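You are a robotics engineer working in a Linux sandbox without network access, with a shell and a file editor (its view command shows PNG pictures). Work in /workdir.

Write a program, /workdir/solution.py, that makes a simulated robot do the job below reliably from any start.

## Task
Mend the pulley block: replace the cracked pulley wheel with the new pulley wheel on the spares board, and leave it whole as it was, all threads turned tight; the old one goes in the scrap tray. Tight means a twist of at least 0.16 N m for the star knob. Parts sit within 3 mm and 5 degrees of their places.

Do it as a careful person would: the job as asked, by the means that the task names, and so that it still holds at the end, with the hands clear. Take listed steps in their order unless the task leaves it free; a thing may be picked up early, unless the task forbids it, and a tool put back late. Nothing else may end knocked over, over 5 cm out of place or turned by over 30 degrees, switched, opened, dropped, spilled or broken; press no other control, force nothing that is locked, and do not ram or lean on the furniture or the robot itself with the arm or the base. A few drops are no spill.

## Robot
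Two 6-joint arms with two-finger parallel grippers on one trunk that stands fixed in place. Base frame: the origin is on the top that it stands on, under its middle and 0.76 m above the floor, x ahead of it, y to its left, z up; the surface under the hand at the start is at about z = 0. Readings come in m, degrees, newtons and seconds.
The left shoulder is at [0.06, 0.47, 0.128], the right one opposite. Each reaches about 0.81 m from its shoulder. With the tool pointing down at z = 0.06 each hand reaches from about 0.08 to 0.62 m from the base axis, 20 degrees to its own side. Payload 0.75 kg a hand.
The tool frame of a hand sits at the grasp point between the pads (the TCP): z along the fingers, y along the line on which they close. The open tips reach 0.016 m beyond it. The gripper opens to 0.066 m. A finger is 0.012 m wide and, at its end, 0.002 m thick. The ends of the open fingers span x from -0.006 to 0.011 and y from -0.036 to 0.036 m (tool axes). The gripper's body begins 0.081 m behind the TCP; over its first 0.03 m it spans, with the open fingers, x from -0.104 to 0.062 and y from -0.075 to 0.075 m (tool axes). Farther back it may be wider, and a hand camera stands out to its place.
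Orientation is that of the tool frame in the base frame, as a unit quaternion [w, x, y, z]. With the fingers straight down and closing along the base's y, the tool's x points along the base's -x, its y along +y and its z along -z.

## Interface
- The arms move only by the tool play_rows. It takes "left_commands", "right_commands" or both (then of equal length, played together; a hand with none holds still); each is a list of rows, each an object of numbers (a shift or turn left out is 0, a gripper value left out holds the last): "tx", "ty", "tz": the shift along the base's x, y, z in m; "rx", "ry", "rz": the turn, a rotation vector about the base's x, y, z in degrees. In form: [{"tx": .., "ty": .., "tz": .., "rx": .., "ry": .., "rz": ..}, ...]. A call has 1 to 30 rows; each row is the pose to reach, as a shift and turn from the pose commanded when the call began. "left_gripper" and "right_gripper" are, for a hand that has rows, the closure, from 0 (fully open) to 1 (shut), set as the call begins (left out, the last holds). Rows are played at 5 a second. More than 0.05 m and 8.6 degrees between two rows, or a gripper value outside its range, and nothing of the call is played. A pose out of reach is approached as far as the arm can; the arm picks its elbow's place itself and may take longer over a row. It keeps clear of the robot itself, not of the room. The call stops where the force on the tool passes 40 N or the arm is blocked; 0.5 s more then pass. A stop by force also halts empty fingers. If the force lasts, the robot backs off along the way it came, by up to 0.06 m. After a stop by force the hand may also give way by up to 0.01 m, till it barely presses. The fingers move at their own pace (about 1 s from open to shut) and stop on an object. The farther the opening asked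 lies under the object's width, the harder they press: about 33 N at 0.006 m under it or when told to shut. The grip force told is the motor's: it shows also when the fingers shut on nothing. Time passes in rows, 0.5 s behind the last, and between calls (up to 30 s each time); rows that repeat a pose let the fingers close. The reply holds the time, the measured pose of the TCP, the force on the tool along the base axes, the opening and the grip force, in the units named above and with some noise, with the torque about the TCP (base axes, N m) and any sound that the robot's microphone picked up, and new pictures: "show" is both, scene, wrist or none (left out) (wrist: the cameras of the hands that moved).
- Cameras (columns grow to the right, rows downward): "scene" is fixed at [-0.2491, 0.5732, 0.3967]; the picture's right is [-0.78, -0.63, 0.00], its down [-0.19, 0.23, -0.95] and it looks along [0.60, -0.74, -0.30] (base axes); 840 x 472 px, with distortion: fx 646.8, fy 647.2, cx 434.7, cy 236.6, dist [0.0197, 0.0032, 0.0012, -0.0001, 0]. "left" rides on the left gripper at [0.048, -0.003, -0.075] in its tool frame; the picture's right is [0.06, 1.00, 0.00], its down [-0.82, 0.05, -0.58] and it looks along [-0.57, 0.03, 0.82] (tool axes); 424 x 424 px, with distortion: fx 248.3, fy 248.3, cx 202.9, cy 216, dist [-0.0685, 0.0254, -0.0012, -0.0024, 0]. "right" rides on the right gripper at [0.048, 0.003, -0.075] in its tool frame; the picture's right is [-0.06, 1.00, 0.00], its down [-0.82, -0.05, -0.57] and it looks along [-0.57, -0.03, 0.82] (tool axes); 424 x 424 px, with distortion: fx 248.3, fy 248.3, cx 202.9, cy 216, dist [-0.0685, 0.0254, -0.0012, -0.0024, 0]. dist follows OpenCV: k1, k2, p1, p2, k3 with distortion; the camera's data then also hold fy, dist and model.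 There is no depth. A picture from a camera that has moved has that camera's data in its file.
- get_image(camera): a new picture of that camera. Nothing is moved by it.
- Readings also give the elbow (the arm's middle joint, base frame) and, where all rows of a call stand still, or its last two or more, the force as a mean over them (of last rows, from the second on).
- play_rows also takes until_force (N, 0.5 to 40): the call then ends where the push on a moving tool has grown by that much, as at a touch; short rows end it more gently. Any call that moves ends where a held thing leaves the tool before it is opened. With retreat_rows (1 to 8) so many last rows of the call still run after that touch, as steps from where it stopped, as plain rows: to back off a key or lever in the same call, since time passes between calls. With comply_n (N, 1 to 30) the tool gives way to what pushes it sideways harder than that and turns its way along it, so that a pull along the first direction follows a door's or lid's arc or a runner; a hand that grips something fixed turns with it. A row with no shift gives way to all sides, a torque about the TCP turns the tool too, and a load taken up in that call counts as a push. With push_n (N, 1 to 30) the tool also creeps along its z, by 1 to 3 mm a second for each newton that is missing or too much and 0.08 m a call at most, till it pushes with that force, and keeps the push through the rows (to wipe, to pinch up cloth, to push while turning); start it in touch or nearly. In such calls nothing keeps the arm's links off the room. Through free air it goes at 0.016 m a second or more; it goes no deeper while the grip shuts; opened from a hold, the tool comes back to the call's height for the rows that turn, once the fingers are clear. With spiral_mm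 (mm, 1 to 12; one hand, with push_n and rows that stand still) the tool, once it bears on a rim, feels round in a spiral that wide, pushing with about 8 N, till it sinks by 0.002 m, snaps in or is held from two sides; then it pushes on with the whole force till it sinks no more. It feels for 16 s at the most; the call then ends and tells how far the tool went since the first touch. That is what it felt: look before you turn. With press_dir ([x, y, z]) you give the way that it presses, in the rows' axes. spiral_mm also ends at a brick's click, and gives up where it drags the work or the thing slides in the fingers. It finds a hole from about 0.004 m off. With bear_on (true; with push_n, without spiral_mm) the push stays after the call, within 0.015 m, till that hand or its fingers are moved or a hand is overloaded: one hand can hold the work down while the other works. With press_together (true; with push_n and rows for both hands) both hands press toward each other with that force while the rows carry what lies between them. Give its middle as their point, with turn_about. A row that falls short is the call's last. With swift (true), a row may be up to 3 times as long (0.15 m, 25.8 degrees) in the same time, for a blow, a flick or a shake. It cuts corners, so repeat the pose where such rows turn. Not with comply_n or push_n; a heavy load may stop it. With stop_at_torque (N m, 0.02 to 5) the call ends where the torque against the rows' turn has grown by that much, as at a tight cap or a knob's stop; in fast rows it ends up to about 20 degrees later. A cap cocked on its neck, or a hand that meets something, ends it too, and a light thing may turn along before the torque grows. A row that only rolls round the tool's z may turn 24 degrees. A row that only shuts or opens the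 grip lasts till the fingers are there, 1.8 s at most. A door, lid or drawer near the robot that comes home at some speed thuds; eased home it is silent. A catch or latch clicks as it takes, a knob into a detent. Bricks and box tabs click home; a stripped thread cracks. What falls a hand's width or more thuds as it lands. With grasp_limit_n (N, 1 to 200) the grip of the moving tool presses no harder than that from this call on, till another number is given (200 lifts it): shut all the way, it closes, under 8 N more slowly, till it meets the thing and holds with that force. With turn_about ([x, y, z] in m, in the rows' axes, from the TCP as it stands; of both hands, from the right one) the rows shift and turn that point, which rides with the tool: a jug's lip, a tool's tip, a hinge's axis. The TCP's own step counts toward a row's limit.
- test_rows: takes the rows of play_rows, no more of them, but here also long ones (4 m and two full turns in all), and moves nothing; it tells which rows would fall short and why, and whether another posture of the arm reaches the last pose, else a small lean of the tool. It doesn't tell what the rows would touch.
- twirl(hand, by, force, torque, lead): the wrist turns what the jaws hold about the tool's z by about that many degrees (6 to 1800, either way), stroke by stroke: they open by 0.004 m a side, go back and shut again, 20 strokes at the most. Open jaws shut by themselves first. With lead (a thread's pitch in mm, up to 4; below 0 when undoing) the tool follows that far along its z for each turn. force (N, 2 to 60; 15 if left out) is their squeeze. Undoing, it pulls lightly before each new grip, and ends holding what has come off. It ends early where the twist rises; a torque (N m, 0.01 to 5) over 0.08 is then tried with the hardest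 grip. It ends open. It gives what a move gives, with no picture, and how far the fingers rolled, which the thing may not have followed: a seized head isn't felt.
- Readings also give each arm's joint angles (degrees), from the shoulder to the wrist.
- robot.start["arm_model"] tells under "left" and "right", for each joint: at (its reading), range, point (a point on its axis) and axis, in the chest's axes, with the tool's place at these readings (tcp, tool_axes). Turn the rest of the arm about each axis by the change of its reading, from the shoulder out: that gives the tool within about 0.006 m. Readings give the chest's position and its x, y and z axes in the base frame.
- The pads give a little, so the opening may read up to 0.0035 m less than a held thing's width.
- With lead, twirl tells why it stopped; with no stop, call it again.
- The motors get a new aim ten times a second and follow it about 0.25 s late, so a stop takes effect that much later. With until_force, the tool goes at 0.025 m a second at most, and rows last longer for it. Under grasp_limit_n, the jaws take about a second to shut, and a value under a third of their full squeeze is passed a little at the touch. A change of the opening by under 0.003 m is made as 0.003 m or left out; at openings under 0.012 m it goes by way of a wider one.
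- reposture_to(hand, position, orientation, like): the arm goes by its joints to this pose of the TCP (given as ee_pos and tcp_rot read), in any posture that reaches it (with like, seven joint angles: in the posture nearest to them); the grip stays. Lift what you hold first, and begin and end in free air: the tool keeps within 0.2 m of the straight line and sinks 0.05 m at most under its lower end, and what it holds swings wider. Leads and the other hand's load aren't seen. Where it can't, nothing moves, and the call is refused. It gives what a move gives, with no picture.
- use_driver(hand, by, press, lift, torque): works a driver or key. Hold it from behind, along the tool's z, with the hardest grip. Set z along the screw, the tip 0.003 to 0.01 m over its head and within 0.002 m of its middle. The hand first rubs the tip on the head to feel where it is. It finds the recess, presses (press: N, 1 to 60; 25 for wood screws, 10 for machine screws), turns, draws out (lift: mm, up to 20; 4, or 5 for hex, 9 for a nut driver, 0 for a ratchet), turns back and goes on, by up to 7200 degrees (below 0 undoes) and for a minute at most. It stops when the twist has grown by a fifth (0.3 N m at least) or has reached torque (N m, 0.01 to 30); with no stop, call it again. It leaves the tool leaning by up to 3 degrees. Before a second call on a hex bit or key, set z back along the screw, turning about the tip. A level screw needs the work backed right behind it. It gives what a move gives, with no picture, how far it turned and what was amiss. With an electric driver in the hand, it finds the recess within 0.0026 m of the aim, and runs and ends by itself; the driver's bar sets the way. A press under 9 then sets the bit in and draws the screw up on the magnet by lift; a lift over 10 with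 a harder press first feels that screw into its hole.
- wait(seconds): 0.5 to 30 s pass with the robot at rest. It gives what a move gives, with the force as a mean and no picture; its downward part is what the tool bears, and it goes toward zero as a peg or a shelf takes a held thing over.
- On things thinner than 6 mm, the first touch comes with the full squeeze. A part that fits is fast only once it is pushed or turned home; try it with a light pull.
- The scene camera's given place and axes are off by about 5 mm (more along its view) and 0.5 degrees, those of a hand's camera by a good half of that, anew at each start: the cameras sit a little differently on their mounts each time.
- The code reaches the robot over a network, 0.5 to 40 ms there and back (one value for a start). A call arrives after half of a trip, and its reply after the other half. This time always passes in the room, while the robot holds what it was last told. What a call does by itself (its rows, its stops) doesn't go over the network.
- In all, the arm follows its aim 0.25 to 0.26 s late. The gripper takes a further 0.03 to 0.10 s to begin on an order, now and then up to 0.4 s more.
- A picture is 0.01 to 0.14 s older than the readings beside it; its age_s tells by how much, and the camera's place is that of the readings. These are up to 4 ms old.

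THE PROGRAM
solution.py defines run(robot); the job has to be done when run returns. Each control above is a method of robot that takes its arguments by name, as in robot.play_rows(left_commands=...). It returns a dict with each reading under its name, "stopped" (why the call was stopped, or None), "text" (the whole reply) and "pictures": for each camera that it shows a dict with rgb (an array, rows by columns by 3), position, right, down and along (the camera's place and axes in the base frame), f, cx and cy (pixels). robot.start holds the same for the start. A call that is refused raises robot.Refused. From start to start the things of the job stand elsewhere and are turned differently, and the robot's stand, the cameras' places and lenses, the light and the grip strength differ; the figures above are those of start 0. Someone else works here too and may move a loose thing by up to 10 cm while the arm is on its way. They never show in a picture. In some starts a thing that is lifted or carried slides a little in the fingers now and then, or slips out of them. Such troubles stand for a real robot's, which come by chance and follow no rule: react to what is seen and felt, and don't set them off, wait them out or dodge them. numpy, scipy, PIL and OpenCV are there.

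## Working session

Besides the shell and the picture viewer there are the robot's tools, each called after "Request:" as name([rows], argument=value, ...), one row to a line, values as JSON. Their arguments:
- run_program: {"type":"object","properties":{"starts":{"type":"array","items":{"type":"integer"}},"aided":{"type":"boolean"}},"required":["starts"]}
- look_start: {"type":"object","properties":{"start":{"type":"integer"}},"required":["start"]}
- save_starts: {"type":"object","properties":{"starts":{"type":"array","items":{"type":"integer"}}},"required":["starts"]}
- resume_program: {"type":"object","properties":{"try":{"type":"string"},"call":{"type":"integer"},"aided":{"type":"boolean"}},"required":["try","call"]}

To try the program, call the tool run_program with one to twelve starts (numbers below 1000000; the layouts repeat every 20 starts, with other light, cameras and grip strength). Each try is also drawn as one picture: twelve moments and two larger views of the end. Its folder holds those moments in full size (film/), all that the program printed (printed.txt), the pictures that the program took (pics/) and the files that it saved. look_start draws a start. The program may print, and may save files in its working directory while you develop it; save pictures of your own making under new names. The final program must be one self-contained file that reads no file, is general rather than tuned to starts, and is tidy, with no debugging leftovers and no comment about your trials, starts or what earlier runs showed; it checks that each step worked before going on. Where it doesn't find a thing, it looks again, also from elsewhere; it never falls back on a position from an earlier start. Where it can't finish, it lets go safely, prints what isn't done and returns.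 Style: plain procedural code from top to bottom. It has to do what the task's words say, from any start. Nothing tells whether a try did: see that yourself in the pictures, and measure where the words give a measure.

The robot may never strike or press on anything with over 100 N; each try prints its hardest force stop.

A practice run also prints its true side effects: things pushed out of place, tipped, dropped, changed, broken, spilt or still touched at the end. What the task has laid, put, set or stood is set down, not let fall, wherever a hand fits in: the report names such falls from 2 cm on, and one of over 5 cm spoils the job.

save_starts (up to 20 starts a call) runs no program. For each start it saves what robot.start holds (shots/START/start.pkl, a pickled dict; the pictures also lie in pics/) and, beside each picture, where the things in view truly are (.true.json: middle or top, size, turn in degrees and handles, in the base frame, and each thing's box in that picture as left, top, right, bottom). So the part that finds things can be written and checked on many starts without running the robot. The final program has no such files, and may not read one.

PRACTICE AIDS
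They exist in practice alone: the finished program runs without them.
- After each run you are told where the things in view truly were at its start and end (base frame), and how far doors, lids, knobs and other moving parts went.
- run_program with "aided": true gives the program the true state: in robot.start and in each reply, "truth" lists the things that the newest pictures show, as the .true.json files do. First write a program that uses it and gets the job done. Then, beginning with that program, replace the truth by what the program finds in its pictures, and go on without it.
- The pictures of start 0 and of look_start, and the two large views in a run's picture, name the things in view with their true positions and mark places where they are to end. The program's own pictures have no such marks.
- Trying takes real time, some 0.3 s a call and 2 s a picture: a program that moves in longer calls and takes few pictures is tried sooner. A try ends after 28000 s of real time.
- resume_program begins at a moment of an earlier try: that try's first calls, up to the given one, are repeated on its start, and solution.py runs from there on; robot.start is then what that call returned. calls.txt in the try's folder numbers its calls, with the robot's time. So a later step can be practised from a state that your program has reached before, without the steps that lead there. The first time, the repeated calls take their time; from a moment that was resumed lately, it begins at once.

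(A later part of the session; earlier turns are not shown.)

```bash
cd /workdir && cat mk.sh && wc -l src/*.py && cat src/a_geom.py src/b_fit.py src/c_move.py
```

```text
#!/bin/sh
# mk.sh EXPERIMENT.py : dev build
cd /workdir; cat src/[a-z]_*.py my/dev.py $1 > solution.py; python3 -m py_compile solution.py
  258 src/a_geom.py
  122 src/b_fit.py
  208 src/c_move.py
  136 src/d_block.py
  219 src/e_parts.py
   65 src/f_bench.py
  265 src/g_handle.py
  114 src/h_knob.py
  104 src/z_run.py
 1491 total
import itertools
import types

import cv2
import numpy as np
from scipy.optimize import least_squares
from scipy.spatial.transform import Rotation

MM = 0.001
UP = np.array([0.0, 0.0, 1.0])
JOINTS = [0, 1, 3, 4, 5, 6]

JAW = 0.066  # widest opening of the fingers
TIP = 0.0173  # from the TCP to the fingertips
CARRY = 0.125  # height of the TCP at which a held part clears the block

# The block, in its own frame: x runs through both studs, z up from the bench.
BASE_HALF = (0.115, 0.045)
BASE_TOP = 0.012
STUD_X = 0.05
STUD_SHOULDER = 0.062
STUD_TOP = 0.076
KNOB_FOOT = 0.0665
PITCH = 0.00125

S = types.SimpleNamespace()  # what the program knows at the moment


class Trouble(Exception):
    """A step did not work and cannot be repeated."""


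class Slipped(Exception):
    """The held part has left the fingers."""


# ---------------------------------------------------------------- geometry

def pose(rot=None, pos=(0, 0, 0)):
    out = np.eye(4)
    if rot is not None:
        out[:3, :3] = rot
    out[:3, 3] = pos
    return out


def turn(vector):
    return cv2.Rodrigues(np.asarray(vector, float))[0]


def yaw(degrees):
    return turn(UP * np.radians(degrees))


def twist(six):
    return pose(turn(six[3:]), six[:3])


def inv(a):
    return pose(a[:3, :3].T, -a[:3, :3].T @ a[:3, 3])


def apply(a, points):
    return np.asarray(points) @ a[:3, :3].T + a[:3, 3]


def shifted(a, by):
    return pose(a[:3, :3], a[:3, 3] + by)


def at_height(a, z):
    return shifted(a, (z - a[2, 3]) * UP)


def gap(a, b):
    """Shift and turn (base axes) that take pose b to pose a."""
    return np.r_[a[:3, 3] - b[:3, 3], Rotation.from_matrix(a[:3, :3] @ b[:3, :3].T).as_rotvec()]


def norm(v):
    return float(np.linalg.norm(v))


def heading(v):
    return float(np.degrees(np.arctan2(v[1], v[0])))


def wrapped(angle, period=360.0):
    return (angle + period / 2) % period - period / 2


def bearing(a):
    return heading(a[:3, 0])


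def upright(position, head):
    return pose(yaw(head), position)


def tilt(a):
    return float(np.degrees(np.arccos(np.clip(a[2, 2], -1, 1))))


def pointing_down(head, lean=0.0):
    """Fingers down, camera facing the given heading; lean swings the fingertips that way."""
    return yaw(head) @ turn([0, -np.radians(lean), 0]) @ np.diag([-1.0, 1.0, -1.0])


def ring(radius, z, x=0.0, y=0.0, count=24):
    a = np.linspace(0, 2 * np.pi, count, endpoint=False)
    return np.c_[x + radius * np.cos(a), y + radius * np.sin(a), np.full(count, z)]


def cylinder(radius, low, high, x=0.0):
    return np.r_[ring(radius, low, x), ring(radius, high, x)]


def box(half_x, half_y, low, high):
    return np.array([[x, y, z] for x in (-half_x, half_x) for y in (-half_y, half_y) for z in (low, high)])


def from_axis(points, at, half):
    """Level distance of points from a line that runs that far either way along a pose's x."""
    local = apply(inv(upright(at[:3, 3], bearing(at))), points)
    return np.hypot(np.maximum(np.abs(local[..., 0]) - half, 0), local[..., 1])


# ---------------------------------------------------------------- the arm's model

def read_arm_model(start):
    model = start["arm_model"]["right"]
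    chest = np.array(start["chest position"])
    axes = np.array(model["axis"])[JOINTS]
    S.axes = axes / np.linalg.norm(axes, axis=1)[:, None]
    S.points = np.array(model["point"])[JOINTS] + chest
    S.at = np.array(model["at"])[JOINTS]
    S.limits = np.array(model["range"])[JOINTS]
    S.tool = pose(Rotation.from_matrix(np.array(model["tool_axes"]).T).as_matrix(), model["tcp"] + chest)


def chain(q):
    """Tool pose, joint axes and points on them at the joint angles q."""
    total, axes, points = np.eye(4), [], []
    for axis, point, angle in zip(S.axes, S.points, np.radians(q - S.at)):
        axes.append(total[:3, :3] @ axis)
        points.append(apply(total, point))
        rot = turn(axis * angle)
        total = total @ pose(rot, point - rot @ point)
    return total @ S.tool, np.array(axes), np.array(points)


def solve_joints(target, q):
    q = np.array(q, float)
    for _ in range(60):
        tool, axes, points = chain(q)
        jac = np.r_[np.cross(axes, tool[:3, 3] - points).T, axes.T]
        step = np.linalg.solve(jac.T @ jac + 1e-6 * np.eye(6), jac.T @ gap(target, tool))
        size = np.abs(step).max()
        q += np.degrees(step) * min(1.0, 0.3 / (size + 1e-12))
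        if size < 1e-6:
            break
    return q


def read_pose(reply):
    w, x, y, z = reply["right_tcp_rot"]
    return pose(Rotation.from_quat([x, y, z, w]).as_matrix(), reply["right_ee_pos"])


def read_joints(reply):
    return solve_joints(read_pose(reply), np.array(reply["right_joint angles"])[JOINTS])


def levers(q):
    """The lever on which the hand's weight bends each joint, in metres."""
    tool, axes, points = chain(q)
    return np.einsum("ij,ij->i", np.cross(apply(tool, [0.01, 0, -0.12]) - points, -UP), axes)


def joint_errors(lever, cal):
    """True joint angles less the read ones: a zero error and a bend under load."""
    return cal[:6] + cal[6:12] * lever


def true_pose(q):
    return chain(q + joint_errors(levers(q), S.cal))[0]


def joints_for(target, near):
    q = solve_joints(target, near)
    return q - joint_errors(levers(q), S.cal)


def outward(point):
    """Heading from the shoulder to a point."""
    return heading(point[:2] - S.points[0, :2])


def joints_near(target, near):
    """Joint angles for a true pose, with the wrist's roll inside its range."""
    seed = np.array(near, float)
    seed[0] = outward(target[:3, 3])
    seed[5] = wrapped(seed[0] - heading(-target[:3, 0]))
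    return joints_for(target, seed)


def reachable(target):
    q = joints_near(target, [0, 20, 100, 0, 60, 0])
    inside = (q > S.limits[:, 0] + 4).all() and (q < S.limits[:, 1] - 4).all() and q[2] > 25
    return inside and norm(gap(target, true_pose(q))) < 0.005


def camera_mount(cal):
    return S.nominal_mount @ twist(np.r_[cal[12:15] * MM, np.radians(cal[15:18])])


# ---------------------------------------------------------------- pictures

def camera_of(pic):
    return true_pose(pic["q"]) @ camera_mount(S.cal)


def project(pic, points):
    """Pixels of points given in the camera's frame."""
    z = np.maximum(points[..., 2], 1e-3)
    x, y = points[..., 0] / z, points[..., 1] / z
    k1, k2, p1, p2, k3 = pic["dist"]
    r = np.minimum(x * x + y * y, 2.5)
    g = 1 + r * (k1 + r * (k2 + r * k3))
    return np.stack([pic["f"] * (x * g + 2 * p1 * x * y + p2 * (r + 2 * x * x)) + pic["cx"],
                     pic["fy"] * (y * g + p1 * (r + 2 * y * y) + 2 * p2 * x * y) + pic["cy"]], -1)


def rays(pic, pixels):
    matrix = np.array([[pic["f"], 0, pic["cx"]], [0, pic["fy"], pic["cy"]], [0, 0, 1]])
    flat = cv2.undistortPoints(np.asarray(pixels, float).reshape(-1, 1, 2), matrix, np.array(pic["dist"]))
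    return np.c_[flat[:, 0], np.ones(len(flat))]


def on_plane(pic, pixels, z):
    camera = camera_of(pic)
    ray = rays(pic, pixels) @ camera[:3, :3].T
    return camera[:3, 3] + ray * ((z - camera[2, 3]) / np.minimum(ray[:, 2], -1e-3))[:, None]


def sample(image, pixels, fill=None):
    maps = np.clip(pixels, -99, 9999).astype(np.float32).reshape(len(pixels), -1, 2)
    border = cv2.BORDER_REPLICATE if fill is None else cv2.BORDER_CONSTANT
    out = cv2.remap(image, maps, None, cv2.INTER_LINEAR, borderMode=border, borderValue=fill or 0)
    return out.reshape(pixels.shape[:-1] + image.shape[2:])


def paint(mask, pic, points):
    """Marks the outline of a convex body, given by points in the camera's frame."""
    points = points[points[:, 2] > 0.005]
    if len(points) > 2:
        pixels = np.clip(project(pic, points), -3000, 3000)
        cv2.fillConvexPoly(mask, cv2.convexHull(np.round(pixels).astype(np.int32)), 1)


# ---------------------------------------------------------------- outlines

# One finger in the tool's frame, with y counted outward from its pad.
FINGER = np.array([[9, 0, 16], [-1, 0, 16], [9, 2, 16], [-1, 2, 16], [-7, 1, -21], [11.5, 1, -21], [11, 20, -21],
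                   [-7, 20, -21], [-13, 2, -70], [13, 2, -70], [13, 50, -35], [13, 40, -70]]) * MM
FINGER_SLIDE = np.array([[x, y, z] for x in (-12, 15) for y in (22, 75) for z in (-36, -60)]) * MM


def hidden(pic, bodies=()):
    """Mask of what the fingers and the given convex bodies (points in the base frame) cover."""
    mask = np.zeros(pic["rgb"].shape[:2], np.uint8)
    from_tool = inv(camera_mount(S.cal))
    for side in (1, -1):
        for shape in (FINGER, FINGER_SLIDE):
            paint(mask, pic, apply(from_tool, (shape + [0, pic["opening"] / 2, 0]) * [1, side, 1]))
    from_base = inv(camera_of(pic))
    for body in bodies:
        paint(mask, pic, apply(from_base, body))
    mask[[0, -1]] = 1
    mask[:, [0, -1]] = 1
    return cv2.dilate(mask, np.ones((3, 3), np.uint8))


def edges(points, along, outward, foot=None):
    """Rows of an outline: point, direction, outward side, and the height at which the edge shows
    when its wall faces the camera."""
    return np.c_[points, along, outward, points[:, 2] if foot is None else np.full(len(points), foot)]


def edge_line(a, b, count, outward, foot=None):
    a, b = np.array(a, float), np.array(b, float)
    points = a + np.linspace(0, 1, count)[:, None] * (b - a)
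    return edges(points, np.tile((b - a) / norm(b - a), (count, 1)), np.tile(outward, (count, 1)), foot)


def edge_ring(radius, z, count, x=0.0, y=0.0, foot=None):
    out = ring(1.0, 0.0, count=count)
    return edges(ring(radius, z, x, y, count), np.cross(UP, out), out, foot)


def edge_box(half_x, half_y, z, step, corner, foot=None):
    """A rectangle with round corners."""
    x, y = half_x - corner, half_y - corner
    pieces = []
    for s in (1, -1):
        pieces.append(edge_line([-x, s * half_y, z], [x, s * half_y, z], int(2 * x / step), [0, s, 0], foot))
        pieces.append(edge_line([s * half_x, -y, z], [s * half_x, y, z], int(3 * y / step), [s, 0, 0], foot))
        for t in (1, -1):
            arc = edge_ring(corner, z, 4 * int(2 * corner / step + 1), s * x, t * y, foot)
            pieces.append(arc[(s * arc[:, 6] > 0.1) & (t * arc[:, 7] > 0.1)])
    return np.concatenate(pieces)


def facing(outline, eye):
    """The points of an outline as they show from one or many places given in its own frame."""
    toward = ((eye[..., None, :] - outline[:, :3]) * outline[:, 6:9]).sum(-1) > 0
    return outline[:, :3] + (toward * (outline[:, 9] - outline[:, 2]))[..., None] * UP


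def measure_edges(view, seen, outline, reach, contrast):
    """Looks across the projected outline for the steepest change of a colour image, or for the
    steepest outward rise of a grey one."""
    pic, image, mask = view
    points = facing(outline, inv(seen)[:3, 3])
    pixels = project(pic, apply(seen, points))
    along = project(pic, apply(seen, points + 1e-4 * outline[:, 3:6])) - pixels
    across = project(pic, apply(seen, points + 1e-4 * outline[:, 6:9])) - pixels
    normal = np.c_[along[:, 1], -along[:, 0]] / (np.linalg.norm(along, axis=1)[:, None] + 1e-12)
    normal *= np.where((normal * across).sum(1) < 0, -1, 1)[:, None]
    steps = np.arange(-reach - 1, reach + 1.01, 0.25)
    lines = pixels[:, None] + steps[None, :, None] * normal[:, None]
    profile = sample(image, lines)
    rise = profile[:, 6:] - profile[:, :-6]
    if rise.ndim == 3:
        rise = np.linalg.norm(rise, axis=2)
    rise[sample(mask, lines[:, 3:-3], fill=1) > 0] = 0
    steps, rows = steps[3:-3], np.arange(len(outline))
    best = np.clip((rise * (1 - 0.5 * (steps / (reach + 1)) ** 2)).argmax(1), 1, len(steps) - 2)
    before, peak, after = rise[rows, best - 1], rise[rows, best], rise[rows, best + 1]
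    offset = steps[best] + 0.125 * np.clip((before - after) / np.minimum(before - 2 * peak + after, -1e-6), -4, 4)
    visible = sample(mask, pixels, fill=1) == 0
    found = visible & (peak > contrast) & (np.minimum(before, after) > 0) & (np.abs(offset) < reach)
    return points[found], (pixels + offset[:, None] * normal)[found], normal[found], int(visible.sum())


def fit_outline(view, outline, guess, spread, reaches, contrast=5):
    """Fits a thing's pose to the edges in a view: a picture, the image to search and a mask.

    spread says how far (mm and degrees, in the thing's axes) the pose may be off the guess.
    """
    spread = np.r_[np.array(spread[:3]) * MM, np.radians(spread[3:])]
    seen, six = inv(camera_of(view[0])) @ guess, np.zeros(6)
    for reach in reaches:
        points, goal, normal, visible = measure_edges(view, seen @ twist(six), outline, reach, contrast)

        def misfit(x):
            return ((project(view[0], apply(seen @ twist(x), points)) - goal) * normal).sum(1)

        for _ in range(4):
            miss = misfit(six)
            jac = np.stack([(misfit(six + 1e-6 * e) - miss) / 1e-6 for e in np.eye(6)], 1)
            scale = max(0.4, reach / 4)
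            weight = 1 / (1 + (miss / scale) ** 2) / (2 * scale) ** 2
            info = (jac * weight[:, None]).T @ jac
            six -= np.linalg.solve(info + np.diag(spread ** -2), jac.T @ (weight * miss) + six / spread ** 2)
    good = int((np.abs(misfit(six)) < 0.8).sum())
    return types.SimpleNamespace(at=guess @ twist(six), info=info, good=good, share=good / max(1, visible))


def smooth(pic):
    return cv2.GaussianBlur(pic["rgb"].astype(np.float32), (0, 0), 0.9)


def colours(pic):
    """The picture, with its dark tones lifted."""
    return cv2.GaussianBlur(np.sqrt(pic["rgb"].astype(np.float32) * 255), (0, 0), 0.6)


def brightness(pic):
    return cv2.GaussianBlur(pic["rgb"][..., 0].astype(np.float32), (0, 0), 0.6)


# ---------------------------------------------------------------- moving

PRELOAD = np.array([0.5, 0.5, 0.8, 0.7, 0.8, 0.7])  # run-up of each joint before a fine stop, degrees


def note(reply):
    S.reply = reply
    S.q = read_joints(reply)
    if reply.get("stopped"):
        restart_aim()
    if S.held and opening() < S.held.kind.width - 0.008:
        raise Slipped


def hand():
    return true_pose(S.q)


def opening():
    return S.reply["right_finger_gap"]


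def row_of(six):
    return dict(zip(("tx", "ty", "tz", "rx", "ry", "rz"), map(float, np.r_[six[:3], np.degrees(six[3:])])))


def lag_terms(q, sides):
    """How far the aim must lead the joints is these terms times S.lag: each joint's sag, its friction
    on the side that it came from, and the offset (mm, degrees) of the robot's aim from ours."""
    tool, axes, points = chain(q)
    back = np.linalg.pinv(np.r_[np.cross(axes, tool[:3, 3] - points).T, axes.T], 1e-3)
    return np.c_[np.eye(6), np.diag(sides), np.degrees(back[:, :3]) * MM, back[:, 3:] @ tool[:3, :3]]


def learn_lag():
    """One step of a Kalman filter, after the arm has come to rest in free air."""
    terms = lag_terms(S.q, S.sides)
    gain = S.lag_cover @ terms.T @ np.linalg.inv(terms @ S.lag_cover @ terms.T + np.eye(6) * 0.13 ** 2)
    S.lag = S.lag + gain @ np.clip(S.aim - S.q - terms @ S.lag, -1.5, 1.5)
    S.lag_cover = S.lag_cover - gain @ terms @ S.lag_cover


def doubt_lag(sag):
    S.lag_cover = S.lag_cover + np.diag(np.r_[sag * np.array([0.4, 1, 1, 0.4, 0.6, 0.4]), [sag / 8] * 6, [0] * 6] ** 2)


def restart_aim():
    """After a stop the robot aims at where the hand stands."""
    S.goal, S.aim, S.sides = S.q.copy(), S.q.copy(), np.zeros(6)
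    S.lag[12:] = 0
    S.lag_cover[12:], S.lag_cover[:, 12:] = 0, 0
    S.lag_cover[12:, 12:] = np.diag([3, 3, 4, 0.7, 0.7, 0.5]) ** 2
    doubt_lag(0.3)


def play(path, free=True, **options):
    """Plays a path of joint angles. Returns False if the robot stopped it."""
    doubt_lag(0.08 + 0.01 * min(15, np.abs(path[-1] - S.goal)[1:5].max()))
    aims = [S.aim]
    for q in path:
        S.sides = np.clip(S.sides + (q - S.goal) / 0.08, -1, 1)
        S.goal = q
        last, aim = aims[-1], q + lag_terms(q, S.sides) @ S.lag
        step = gap(chain(aim)[0], chain(last)[0])
        rolls_only = np.abs(aim - last)[:5].max() < 0.6
        count = int(max(norm(step[:3]) / 0.045, np.degrees(norm(step[3:])) / (23.5 if rolls_only else 8))) + 1
        aims += [last + (aim - last) * (k + 1) / count for k in range(count)]
    aims = aims[1:]
    while aims:
        batch, aims = aims[:30], aims[30:]
        first = chain(S.aim)[0]
        S.aim = batch[-1]
        note(S.robot.play_rows(right_commands=[row_of(gap(chain(a)[0], first)) for a in batch], **options))
        if S.reply["stopped"]:
            return False
    if free:
        learn_lag()
    return True


def line(start, target, step=0.025, ease=True):
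    """Joint angles along a straight way from the joint angles start to a true pose."""
    first = true_pose(start)
    way = gap(target, first)
    roll = joints_near(target, start)[5] - start[5]
    swing = np.radians(wrapped(heading(-target[:3, 0]) - heading(-first[:3, 0])))
    needed = np.radians(outward(target[:3, 3]) - outward(first[:3, 3]) - roll)
    swing += 2 * np.pi * np.round((needed - swing) / (2 * np.pi))
    rest = Rotation.from_matrix(turn(-swing * UP) @ target[:3, :3] @ first[:3, :3].T).as_rotvec()
    count = int(np.ceil(max(norm(way[:3]) / step, np.degrees(np.hypot(swing, norm(rest))) / 5.5, 1)))
    shares = list(np.arange(1, count + 1) / count)
    if ease and norm(way[:3]) / count > 0.004:
        shares = [0.4 / count] + shares[:-1] + [1 - 0.4 / count, 1 - 0.1 / count, 1]
    path, q = [], start
    for share in shares:
        q = joints_for(pose(turn(share * swing * UP) @ turn(share * rest) @ first[:3, :3],
                            first[:3, 3] + share * way[:3]), q)
        path.append(q)
    return path


def move(*targets, step=0.025, free=True, **options):
    path = [S.goal]
    for target in targets:
        path += line(path[-1], target, step)
    return play(path[1:] + [path[-1]], free, **options)


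def aimed():
    return true_pose(S.goal)


def travel(target, over=CARRY):
    """Goes to a pose through free air: up, across and down."""
    for attempt in range(3):
        here = aimed()
        stops = [target]
        if norm(gap(target, here)[:2]) > 0.012 or norm(gap(target, here)[3:]) > 0.3:
            height = over + 0.03 * attempt
            stops = [at_height(p, height) for p in (here, target) if p[2, 3] < height - 0.004] + stops
        if move(*stops):
            return
    raise Trouble("the arm is blocked")


def creep(z, step=0.0015):
    """Moves straight up or down where the hand may meet something; returns how far it stays short."""
    start = aimed()
    move(at_height(start, z), step=step, free=False)
    return (z - hand()[2, 3]) * np.sign(z - start[2, 3])


def measure_drag():
    """The force that the joints' friction alone shows while the hand rises here."""
    creep(aimed()[2, 3] + 0.012, 0.002)
    S.drag = -S.reply["right_ft_force"][2]


def held_back():
    """Whether something holds the rising hand back."""
    return -S.reply["right_ft_force"][2] > S.drag + 6.5


def settle(target, within=0.5 * MM, tries=5):
    """Stops at a pose as closely as the joints allow, with each joint ready to go on downward."""
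    if norm(gap(target, aimed())[:3]) > 0.005 or norm(gap(target, aimed())[3:]) > 0.1:
        move(shifted(target, 0.003 * UP))
    for attempt in range(tries):
        q = joints_near(target, S.goal)
        lower = joints_for(shifted(target, -0.01 * UP), q) - q
        run_up = PRELOAD * np.array([1, np.sign(lower[1]), np.sign(lower[2]), -1, np.sign(lower[4]), 1])
        play([q - run_up * k for k in (1, 1, 0.7, 0.45, 0.25, 0.1, 0, 0)])
        miss = gap(target, hand())
        if max(norm(miss[:2]), abs(miss[2]) / 2) < within * (1 + 0.2 * attempt) and norm(miss[3:]) < 0.012:
            return


def grip(width):
    """Sets the opening; 0 shuts the fingers."""
    note(S.robot.play_rows(right_commands=[{}] * 3, right_gripper=float(np.clip(1 - width / JAW, 0, 1))))


def spin(degrees, rise=0.0, rate=20, **options):
    """Rolls the wrist alone, anticlockwise from above, while the hand rises that far."""
    count = int(abs(degrees) / rate) + 1
    start = S.goal.copy()
    end = joints_for(shifted(true_pose(start), rise * UP), start) if rise else start.copy()
    end[5] = start[5] - degrees
    return play([start + (end - start) * min(1, (k + 1) / count) for k in range(count + 1)], **options)


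def measure_friction():
    """Rocks all joints to and fro, so that the filter learns how far each trails its aim."""
    middle, swing = S.goal.copy(), np.array([2.0, 2.5, -2.5, -2.0, 2.5, 2.0])
    for side in (1, -1, 1, -1):
        play([middle + swing * side * k for k in (-0.3, 0.3, 0.7, 0.9, 1, 1)])


def clear_left_arm():
    """The left arm is not needed: it goes to its own side."""
    way = np.array([0.3, 0.42, 0.28]) - S.reply["left_ee_pos"]
    if way[1] > 0:
        count = int(norm(way) / 0.03) + 2
        note(S.robot.play_rows(left_commands=[row_of(np.r_[way * (k + 1) / count, 0, 0, 0]) for k in range(count)]))


def look():
    """A picture from the hand, with the joint angles and the opening that go with it."""
    note(S.robot.play_rows(right_commands=[{}], show="wrist"))
    return dict(S.reply["pictures"]["right"], q=S.q.copy(), opening=opening())


def start_up(robot):
    S.robot, S.held = robot, None
    read_arm_model(robot.start)
    note(robot.start)
    pic = robot.start["pictures"]["right"]
    axes = Rotation.from_matrix(np.c_[pic["right"], pic["down"], pic["along"]]).as_matrix()
    S.nominal_mount = inv(read_pose(robot.start)) @ pose(axes, pic["position"])
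    S.cal = np.zeros(18)
    S.lag = np.r_[np.zeros(6), 0.14, 1.0, 0.45, 0.1, 0.25, 0.22, np.zeros(6)]
    S.lag_cover = np.diag(np.r_[0.2, 1, 1, 0.2, 1, 0.2, 0.06, 0.3, 0.2, 0.06, 0.12, 0.12, np.zeros(6)]) ** 2
    S.views, S.finger_view, S.block = [], None, None
    S.things, S.pics = [], []
    restart_aim()
    learn_lag()
```

```bash
cd /workdir && cat src/d_block.py src/e_parts.py src/f_bench.py
```

```text
# ---------------------------------------------------------------- the block and the calibration

# How far the arm's zeros, its bends and the camera's mount may be off.
CAL_SPREAD = np.array([1.5, 1, 1, 3, 3, 3, 0.01, 1.5, 1.5, 5, 5, 0.01, 3, 3, 3, 0.35, 0.35, 0.35])
BASE_OUTLINE = np.concatenate([edge_box(*BASE_HALF, BASE_TOP, 0.005, 0.0124, foot=0)] + [
    edge_ring(0.0049, BASE_TOP + 0.0006, 12, x, y) for x in (0.101, -0.101) for y in (0.028, -0.028)])
STACK = [box(0.082, 0.019, 0.05, 0.058)] + [
    cylinder(radius, low, high, x) for x in (STUD_X, -STUD_X) for radius, low, high in ((0.03, 0.02, 0.042),
                                                                                         (0.021, 0.06, 0.093))]


def held_body(pic):
    return [apply(true_pose(pic["q"]) @ S.held.hold, S.held.kind.body)] if S.held else []


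def fit_block(pic, guess, spread, reaches):
    """Fits the dark base against the brighter bench."""
    view = pic, brightness(pic), hidden(pic, [apply(guess, body) for body in STACK] + held_body(pic))
    return fit_outline(view, BASE_OUTLINE, guess, spread, reaches, 4)


def fit_block_freely(pic, guess):
    for reaches in ((14, 10, 6, 4), (4, 2.5, 2)):
        fit = fit_block(pic, guess, [20, 20, 8, 4, 4, 6], reaches)
        guess = fit.at
    return fit if fit.share > 0.62 and fit.good > 50 else None


def set_block(at):
    S.block = upright(apply(at, [0, 0, 0.05]) * [1, 1, 0], bearing(at))


def add_view(pic, fit):
    """Keeps a sighting of the block for the calibration."""
    cover = np.linalg.inv(fit.info + np.diag([1e2] * 3 + [1.0] * 3)) + np.diag([0.2 * MM] * 3 + [0.001] * 3) ** 2
    weight = np.linalg.cholesky(np.linalg.inv(cover)).T
    S.views.append((pic["q"], levers(pic["q"]), inv(camera_of(pic)) @ fit.at, weight))


def calibrate():
    """Fits the arm's errors, the camera's mount and the block's place to all sightings."""
    def unpack(x):
        return x[:18] * CAL_SPREAD, upright([x[18] / 100, x[19] / 100, 0], x[20])

    def misfit(x):
        cal, block = unpack(x)
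        mount, out = camera_mount(cal), [x[:18]]
        for q, lever, seen, weight in S.views:
            camera = chain(q + joint_errors(lever, cal))[0] @ mount
            miss = weight @ gap(inv(camera @ seen) @ block, np.eye(4))
            out.append(miss / (1 + miss @ miss / 25) ** 0.25)
        if S.finger_view is not None:
            out.append(inv(mount @ S.finger_view)[:3, 3] / (0.3 * MM))
        return np.concatenate(out)

    start = np.r_[S.cal / CAL_SPREAD, S.block[:2, 3] * 100, bearing(S.block)]
    S.cal, S.block = unpack(least_squares(misfit, start, method="lm", max_nfev=200, ftol=1e-4).x)


def fit_fingers(pics):
    """Where the open fingers stand in the camera's view tells how the camera sits on the hand."""
    pad = [0, np.mean([pic["opening"] for pic in pics]) / 2, 0]
    lines = [([7.5, 0, 16], [0.5, 0, 16], 8, [0, 0, 1]), ([-1.4, 0, 11.8], [-8.7, 0, -32], 16, [-1, 0, 0]),
             ([10, 3.4, 11.8], [10, 25, -5.5], 16, [0, 0.6, 0.8])]
    outline = np.concatenate([edge_line(np.array(a) * MM + pad, np.array(b) * MM + pad, count, side)
                              for a, b, count, side in lines])
    outline = np.r_[outline, outline * [1, -1, 1, 1, -1, 1, 1, -1, 1, 1]]
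    image = np.percentile([brightness(pic) for pic in pics], 80, axis=0).astype(np.float32)
    view = pics[0], image, np.zeros(image.shape, np.uint8)
    fit = fit_outline(view, outline, true_pose(pics[0]["q"]), [8, 8, 8, 0.05, 0.05, 0.05], (24, 12, 6, 3, 2), 8)
    if fit.share > 0.6:
        S.finger_view = inv(camera_of(pics[0])) @ fit.at


def spot_block(pic):
    """Two red knobs a stud's distance apart, with the base's outline under them."""
    rgb = smooth(pic)
    red = (rgb[..., 0] - rgb[..., 1:].max(2)) / (rgb[..., 0] + 25) > 0.36
    knobs, fits = [], []
    for contour in cv2.findContours(red.astype(np.uint8), cv2.RETR_EXTERNAL, cv2.CHAIN_APPROX_NONE)[0]:
        middle, sides, _ = cv2.minAreaRect(on_plane(pic, contour[:, 0], 0.085)[:, :2].astype(np.float32))
        if 0.024 < min(sides) and max(sides) < 0.07:
            knobs.append(np.r_[middle, 0])
    for a, b in itertools.combinations(knobs, 2):
        if abs(norm(a - b) - 2 * STUD_X) < 0.022:
            away = outward((a + b) / 2)
            fits.append(fit_block_freely(pic, upright((a + b) / 2, away + wrapped(heading(a - b) - away, 180))))
    return max((fit for fit in fits if fit and tilt(fit.at) < 14), key=lambda fit: fit.good, default=None)


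def look_at(point, head, height, lean=0.0):
    """A picture from that height over the bench, with the point clear of the fingers and what they hold."""
    aside = 0.5 * (height + 0.075) if S.held else 0
    for head, lean in [(head, lean)] + [(outward(point), more) for more in (0, 10, 20, 30, 40)]:
        back = (height + 0.075 - point[2]) * np.tan(np.radians(12 + lean)) - 0.048 + 0.075 * np.sin(np.radians(lean))
        spot = min((point - yaw(head) @ [back, side, 0] for side in (aside, -aside)), key=lambda p: abs(p[0] - 0.25))
        target = pose(pointing_down(head, lean), np.r_[spot[:2], height])
        if reachable(target):
            travel(target)
            break
    return look()


def find_block():
    for x, y, head in ((0.26, -0.16, 90), (0.26, -0.28, 90), (0.28, -0.04, 80), (0.3, -0.2, 20), (0.22, -0.36, 60)):
        pic = look_at(np.array([x, y, 0]), head, 0.27)
        fit = spot_block(pic)
        if fit:
            set_block(fit.at)
            add_view(pic, fit)
            calibrate()
            return
    raise Trouble("the pulley block was not found")


def survey_block():
    """Looks at the block from many sides, and so learns where the hand truly is."""
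    pics = []
    axis, away = bearing(S.block), outward(S.block[:3, 3])
    views = [(axis, 0, 0.2, 0), (axis, -0.03, 0.15, 14), (away + 65, 0, 0.17, 0), (away + 120, 0, 0.16, -10),
             (away + 30, 0, 0.16, -12), (away - 40, 0, 0.18, 12), (away - 90, 0, 0.15, 0), (away - 140, 0, 0.17, 0),
             (away - 70, 0, 0.23, -8), (axis, 0.06, 0.135, 0), (axis, -0.05, 0.135, 0)]
    for head, along, height, lean in views:
        pic = look_at(apply(S.block, [along, 0, 0.03]), head, height, lean)
        pics.append(pic)
        fit = fit_block_freely(pic, S.block) or spot_block(pic)
        if fit:
            add_view(pic, fit)
            calibrate()
    if len(S.views) < 7:
        raise Trouble("the pulley block could not be measured")
    fit_fingers(pics)
    calibrate()
    return pics


# ---------------------------------------------------------------- the parts and how they are found

def knob_outline():
    out = ring(1.0, 0.0, count=60)
    angle = 6 * np.arctan2(out[:, 1], out[:, 0])[:, None]
    radius = 0.0182 - 0.00173 * np.cos(angle)
    along = np.cross(UP, out) * radius + out * 0.0104 * np.sin(angle)
    along /= np.linalg.norm(along, axis=1)[:, None]
    return np.r_[edges(out * radius + 0.0235 * UP, along, np.cross(along, UP), 0.0135), edge_ring(0.00405, 0.0255, 16)]


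def kind_of(name, outline, face, tint, width, height, half=0.0, period=0, pad=0.003, step=0.0015):
    """face: points on the top. tint: their least and most green and blue to red, with the bench's as 1.
    half: how much farther it reaches along x than across. period: the turn after which it looks the same
    (0 if round). pad: where it lies along the tool's x when held. step: the grid on which it is sought."""
    body = box(half + width / 2, width / 2, 0, height) if half else cylinder(width / 2 + MM, 0, height)
    return types.SimpleNamespace(name=name, outline=outline, face=face, tint=np.array(tint), width=width,
                                 height=height, half=half, period=period, pad=pad, step=step, body=body)


GREY, GOLD, RED, TAN = (0.9, 1.7, 1.18, 2.8), (0.6, 1.15, 0, 0.66), (0, 0.62, 0, 1), (0.8, 1.25, 0.5, 1.2)
INWARD = np.array([1, 1, 1, 1, 1, 1, -1, -1, -1, 1])  # makes an outline that of a bore
WHEEL_OUTLINE = np.r_[edge_ring(0.029, 0.0201, 40, foot=0.002), edge_ring(0.011, 0.021, 20), edge_ring(0.0083, 0.021, 16)]
KNOB = kind_of("star knob", knob_outline(), ring(0.011, 0.025, count=8), RED, 0.0392, 0.0255, period=60, pad=0)
WASHER = kind_of("washer", np.r_[edge_ring(0.0119, 0.0083, 28, foot=0.0006), edge_ring(0.012, 0.0083, 16),
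                                 edge_ring(0.0055, 0.0083, 16)], ring(0.0087, 0.008, count=8), GREY, 0.0238, 0.008)
SPACER = kind_of("spacer", np.r_[edge_ring(0.0099, 0.0086, 36, foot=0.0003),
                                 edge_ring(0.0058, 0.0087, 16, foot=0.0002) * INWARD],
                 ring(0.0078, 0.009, count=8), GOLD, 0.0199, 0.009)
PLATE = kind_of("cover plate", np.r_[edge_box(0.0803, 0.0172, 0.008, 0.005, 0.002), edge_ring(0.0057, 0.008, 16, STUD_X),
                                     edge_ring(0.0057, 0.008, 16, -STUD_X)],
                ring(1.0, 1.0, count=8) * [0.04, 0.011, 0.008], GREY, 0.0348, 0.008, 0.063, 180, step=0.002)
OLD_WHEEL = kind_of("cracked wheel", np.r_[WHEEL_OUTLINE, edge_ring(0.029, 0.0201, 20)], ring(0.024, 0.02, count=8), TAN,
                    0.0572, 0.02)
NEW_WHEEL = kind_of("new wheel", np.r_[WHEEL_OUTLINE, edge_ring(0.0131, 0.021, 20), edge_ring(0.0054, 0.021, 12)],
                    ring(0.024, 0.02, count=8), GREY, 0.0572, 0.02)
TRAY = kind_of("scrap tray", edge_box(0.065, 0.065, 0.032, 0.007, 0.012, foot=0.01), ring(0.055, 0.004, count=12), GOLD,
               0.13, 0.032, period=90, step=0.004)
BASE = kind_of("pulley block", BASE_OUTLINE, box(0.093, 0.015, BASE_TOP, BASE_TOP), GREY, 0.09, BASE_TOP, 0.07, 180,
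               step=0.003)
TRAY_FLOOR = 0.004


def new_thing(kind, seat=None, at=None):
    """seat: its place on the block. at: its place off the block."""
    thing = types.SimpleNamespace(kind=kind, seat=seat, at=at, fitted=at is None, hold=None)
    S.things.append(thing)
    return thing


def place_of(thing):
    return S.block @ thing.seat if thing.fitted else thing.at


def tint_of(rgb):
    return (rgb[..., 1:] + 3) / (rgb[..., :1] + 3)


def has_tint(kind, rgb):
    tint = tint_of(rgb) / tint_of(S.bench)
    return ((tint >= kind.tint[::2]) & (tint <= kind.tint[1::2])).all(-1)


def view_for(thing, pic, at):
    """The picture prepared for a search, with the fingers, what they hold and a stud through the thing masked.
    Of the tray, whose rim has many edges, only the yellow shape is kept."""
    top = at[2, 3] + thing.kind.height
    bodies = [] if thing is S.held else held_body(pic)
    if BASE_TOP < at[2, 3] and top < STUD_TOP:
        bodies += [apply(S.block, cylinder(0.0052, top, STUD_TOP, x)) for x in (STUD_X, -STUD_X)]
    image = colours(pic)
    if thing.kind is TRAY:
        image = np.clip(tint_of(smooth(pic)) / tint_of(S.bench), 0.4, 0.9)[..., 1:].astype(np.float32) * 200
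    return pic, image, hidden(pic, bodies)


def scan(kind, view, around, reach, turns, step):
    """The poses on a level grid round a given one where the picture looks most like the kind."""
    pic, image, mask = view
    rgb = smooth(pic)
    camera = camera_of(pic)
    line = np.arange(-int(reach / step), int(reach / step) + 1) * step
    middle = kind.height / 2 * UP
    middles = apply(around, middle) + np.stack(np.meshgrid(line, line, [0]), -1).reshape(-1, 3)
    outline = kind.outline[::1 + len(kind.outline) // 70]
    found = []
    for rot in turns:
        grid = middles - rot @ middle
        pixels = project(pic, apply(inv(camera), grid[:, None] + kind.face @ rot.T))
        clear = sample(mask, pixels, fill=1) == 0
        places = grid[(has_tint(kind, sample(rgb, pixels)) & clear).sum(1) >= np.maximum(2, 0.6 * clear.sum(1))]
        if len(places):
            points = facing(outline, (camera[:3, 3] - places) @ rot)
            inner, outer = [project(pic, apply(inv(camera), places[:, None] + (points + side * outline[:, 6:9]) @ rot.T))
                            for side in (-0.6 * step, 0.6 * step)]
            clear = (sample(mask, inner, fill=1) == 0) & (sample(mask, outer, fill=1) == 0)
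            change = np.linalg.norm(sample(image, outer) - sample(image, inner), axis=-1)
            score = (change / (change + 25) * clear).sum(1) / np.maximum(clear.sum(1), 0.6 * len(outline))
            found += [(score[i], pose(rot, places[i])) for i in np.argsort(-score)[:60]]
    peaks = []
    for _, at in sorted(found, key=lambda item: -item[0]):
        if len(peaks) < 4 and all(norm(apply(at, 2 * middle) - apply(other, 2 * middle)) > 1.5 * step for other in peaks):
            peaks.append(at)
    return peaks


def turns_of(kind, around, swing, tilts=(0,)):
    """The orientations in which to try a kind: turned either way by up to swing, and tilted."""
    stride = np.degrees(1.6 * kind.step / (kind.half + kind.width / 2))
    count = int(np.ceil(min(swing, kind.period / 2) / stride))
    leans = [np.radians(angle) * axis for angle in tilts for axis in ring(1.0, 0.0, count=12 if angle else 1)]
    return [around[:3, :3] @ turn(lean) @ yaw(k * stride) for lean in leans for k in range(-count, count + 1)]


def refine(kind, view, guess, rise, lean, reaches):
    """Fits a kind near a guess, whose height (mm) and tilt (degrees) may be that far off."""
    return fit_outline(view, kind.outline, guess, [3, 3, rise, lean, lean, 6 if kind.period else 0.01], reaches)


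def is_another(thing, at, eye):
    """Whether what shows at a pose lies in line with a like part, or a loose one, whose place is known."""
    ray = apply(at, thing.kind.height * UP) - eye
    others = [other for other in S.things if other is not thing and other is not S.held and other.kind is not TRAY]
    tops = [apply(place_of(other), other.kind.height * UP) for other in others
            if other.kind is thing.kind or not other.fitted]
    return thing.kind is not TRAY and any(norm(np.cross(top - eye, ray)) < 0.005 * norm(ray) for top in tops)


def find(thing, pic, around, reach, swing=12, step=None, least=0.66, rises=(0,)):
    """The pose of a thing within reach of a given one, or None if the picture doesn't show it."""
    kind, eye = thing.kind, camera_of(pic)[:3, 3]
    view = view_for(thing, pic, around)
    turns = turns_of(kind, around, swing)
    guesses = [at for rise in rises for at in scan(kind, view, shifted(around, rise * UP), reach, turns, step or kind.step)]
    fits = [refine(kind, view, at, 0.5, 0.3, (4, 3, 2, 2)) for at in guesses]
    fits = [fit for fit in fits if thing is S.held or not is_another(thing, fit.at, eye)]
    best = max(fits, key=lambda fit: fit.good, default=None)
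    if best and best.share < 0.8 and kind is not TRAY:
        ray, level = eye - best.at[:3, 3], best
        for lift in np.array([0, 0.1, 0.2, -0.15]) * kind.width:
            raised = shifted(level.at, ray * lift / ray[2])
            for at in scan(kind, view, raised, 0.08 * kind.width, turns_of(kind, raised, 0, (0, 7, 14, 21)), 0.8 * kind.step):
                fit = refine(kind, view, at, 4, 6, (3, 2, 2))
                if fit.good > max(best.good, 1.2 * level.good + 3) and fit.share > 0.75:
                    best = fit
    least = min(least, 0.55) if kind is TRAY else least
    return best.at if best and best.share > least and best.good > 0.3 * len(kind.outline) else None


def look_closely(thing, around):
    head = bearing(around) if thing.kind is PLATE else bearing(S.block)
    head = bearing(S.block) + wrapped(head - bearing(S.block), 180)
    pic = look_at(around[:3, 3], head, 0.2 if thing.kind.half or thing.kind is TRAY else 0.15)
    return find(thing, pic, around, 0.02, 30 if thing.kind is KNOB else 12)


def search(thing, near, rises=(0, 0.01)):
    """Seeks a thing from high up, first round a given point and then all over the bench.
    rises: the heights at which it may lie near that point."""
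    spots = [np.array([x, y, 0]) for x in (0.14, 0.3) for y in (-0.6, -0.45, -0.3, -0.15, 0, 0.12) if x > 0.2 or -0.4 < y < -0.1]
    first = np.r_[min(near[0], 0.33), near[1], 0]
    views = [(first, head, rises) for head in (90, 20, 150)]
    views += [(spot, 90, (0, 0.01)) for spot in sorted(spots, key=lambda p: norm(p - first))]
    for point, head, heights in views:
        pic = look_at(point, head, 0.25)
        S.pics.append(pic)
        rough = find(thing, pic, pose(None, point), 0.2, 180, 1.6 * thing.kind.step, 0.4, heights)
        at = look_closely(thing, rough) if rough is not None and rough[0, 3] < 0.47 else None
        if at is not None:
            return at
    raise Trouble("the %s was not found" % thing.kind.name)


def locate(thing):
    """Finds a loose thing where it was last seen, or wherever it has got to."""
    at = look_closely(thing, thing.at)
    thing.at = search(thing, thing.at[:3, 3]) if at is None else at


def track_block(pic, spread):
    """Follows small moves of the block, which stands loose on the bench."""
    reaches = (10, 7, 5, 3, 2) if spread > 2 else (4, 3, 2)
    fit = fit_block(pic, S.block, [spread, spread, 0.5, 0.2, 0.2, spread / 2], reaches)
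    if fit.share > 0.75 and fit.good > (55 if spread > 2 else 20):
        set_block(fit.at)
        return True
    return False


def sight_block():
    """Measures the block's place anew, and seeks it if it has been moved."""
    for along, swing, height in ((-0.05, 0, 0.16), (-0.04, 0, 0.22), (0, 40, 0.24), (0.02, -50, 0.2)) * 2:
        pic = look_at(apply(S.block, [along, 0, 0]), bearing(S.block) + swing, height)
        if track_block(pic, 8):
            return pic
        view = pic, colours(pic), hidden(pic, held_body(pic))
        for guess in scan(BASE, view, S.block, 0.12, turns_of(BASE, S.block, 30), BASE.step):
            fit = fit_block_freely(pic, guess)
            if fit and fit.share > 0.75:
                set_block(fit.at)
                break
    raise Trouble("the pulley block was lost from sight")


def cracked_side(pics):
    """The stud whose wheel is the pale, worn one: its rim shows on both sides of the cover plate."""
    shades = []
    for x in (-STUD_X, STUD_X):
        rim = apply(S.block, [[x + a, y, 0.041] for a in (-0.008, 0, 0.008) for y in (-0.024, 0.024)])
        seen = []
        for pic in pics:
            pixels = project(pic, apply(inv(camera_of(pic)), rim[:, None]))
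            seen += list(has_tint(OLD_WHEEL, sample(smooth(pic), pixels))[sample(hidden(pic), pixels, fill=1) == 0])
        shades.append(np.mean(seen))
    if abs(shades[0] - shades[1]) < 0.15:
        raise Trouble("the cracked wheel could not be told from the sound one")
    return -STUD_X if shades[0] > shades[1] else STUD_X


# ---------------------------------------------------------------- room on the bench

CELL = 0.005
CELLS = np.stack(np.meshgrid(np.arange(-0.1, 0.6, CELL), np.arange(-0.7, 0.2, CELL), [0], indexing="ij"), -1)[:, :, 0]


def bench_seen(pic):
    """The colour of each cell of the bench in a picture, and which cells it shows."""
    points = apply(inv(camera_of(pic)), CELLS)
    pixels = project(pic, points)
    shown = (sample(hidden(pic), pixels, fill=1) == 0) & (points[..., 2] > 0.6 * np.linalg.norm(points, axis=-1))
    return sample(smooth(pic), pixels), shown


def learn_bench_colour(pics):
    band = np.abs(from_axis(CELLS, S.block, BASE.half) - 0.09) < 0.02
    S.bench = np.median(np.concatenate([rgb[shown & band] for rgb, shown in map(bench_seen, pics)]), axis=0)


def map_bench(pics):
    """How far each cell lies from anything that is not bare bench, the block aside."""
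    votes = np.zeros(CELLS.shape[:2], int)
    for rgb, shown in map(bench_seen, pics):
        alike = (np.abs(np.log(tint_of(rgb) / tint_of(S.bench))) < [0.07, 0.1]).all(-1)
        votes += shown * np.where(alike & (rgb[..., 0] > 0.3 * S.bench[0]), 3, -2)
    bare = (votes > 0) | (from_axis(CELLS, S.block, BASE.half) < 0.085)
    bare = cv2.medianBlur(bare.astype(np.uint8), 5)
    bare[[0, -1]] = 0
    bare[:, [0, -1]] = 0
    S.room = cv2.distanceTransform(bare, cv2.DIST_L2, 5) * CELL


def from_thing(points, kind, at):
    """Level distance of points from a thing's edge; for the tray, from its wall."""
    if kind is TRAY:
        return np.abs(np.abs(apply(inv(at), points)[..., :2]).max(-1) - 0.063) - 0.003
    return from_axis(points, at, kind.half) - kind.width / 2


def clearance(points, but):
    """Level distance of points from the block's base and from all loose things but one."""
    gaps = [from_thing(points, thing.kind, thing.at) for thing in S.things if thing is not but and thing.at is not None]
    base = np.maximum(np.abs(apply(inv(S.block), points)[..., :2]) - BASE_HALF, 0)
    return np.min(gaps + [np.linalg.norm(base, axis=-1)], axis=0)


def free_spot(part):
    """A place near the block where a part can lie and be taken again, well away from other things."""
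    kind, axis = part.kind, S.block[:3, 0]
    reach = np.linalg.norm(CELLS[..., :2] - S.points[0, :2], axis=-1)
    apart, room = np.inf, np.inf
    for along in np.linspace(-kind.half, kind.half, 5 if kind.half else 1):
        points = CELLS + along * axis
        apart = np.minimum(apart, clearance(points, part))
        room = np.minimum(room, sample(S.room, (points - CELLS[0, 0])[..., 1::-1] / CELL, fill=0))
    allowed = (room > kind.width / 2 + 0.012) & (from_axis(CELLS, S.block, 0.08) > 0.095)
    allowed &= (reach > 0.2) & (reach < 0.52) & (np.linalg.norm(CELLS, axis=-1) > 0.15)
    allowed &= apart > kind.width / 2 + 0.014
    cost = from_axis(CELLS, S.block, 0.03) + 2 * np.maximum(0.08 - room, 0) + np.maximum(CELLS[..., 0] - 0.28, 0)
    cost += 12 * np.maximum(kind.width / 2 + 0.025 - apart, 0) + 2 * np.maximum(-0.35 - CELLS[..., 1], 0)
    if not allowed.any():
        raise Trouble("there is no room on the bench for the %s" % kind.name)
    return upright(CELLS[allowed][cost[allowed].argmin()], bearing(S.block))
```

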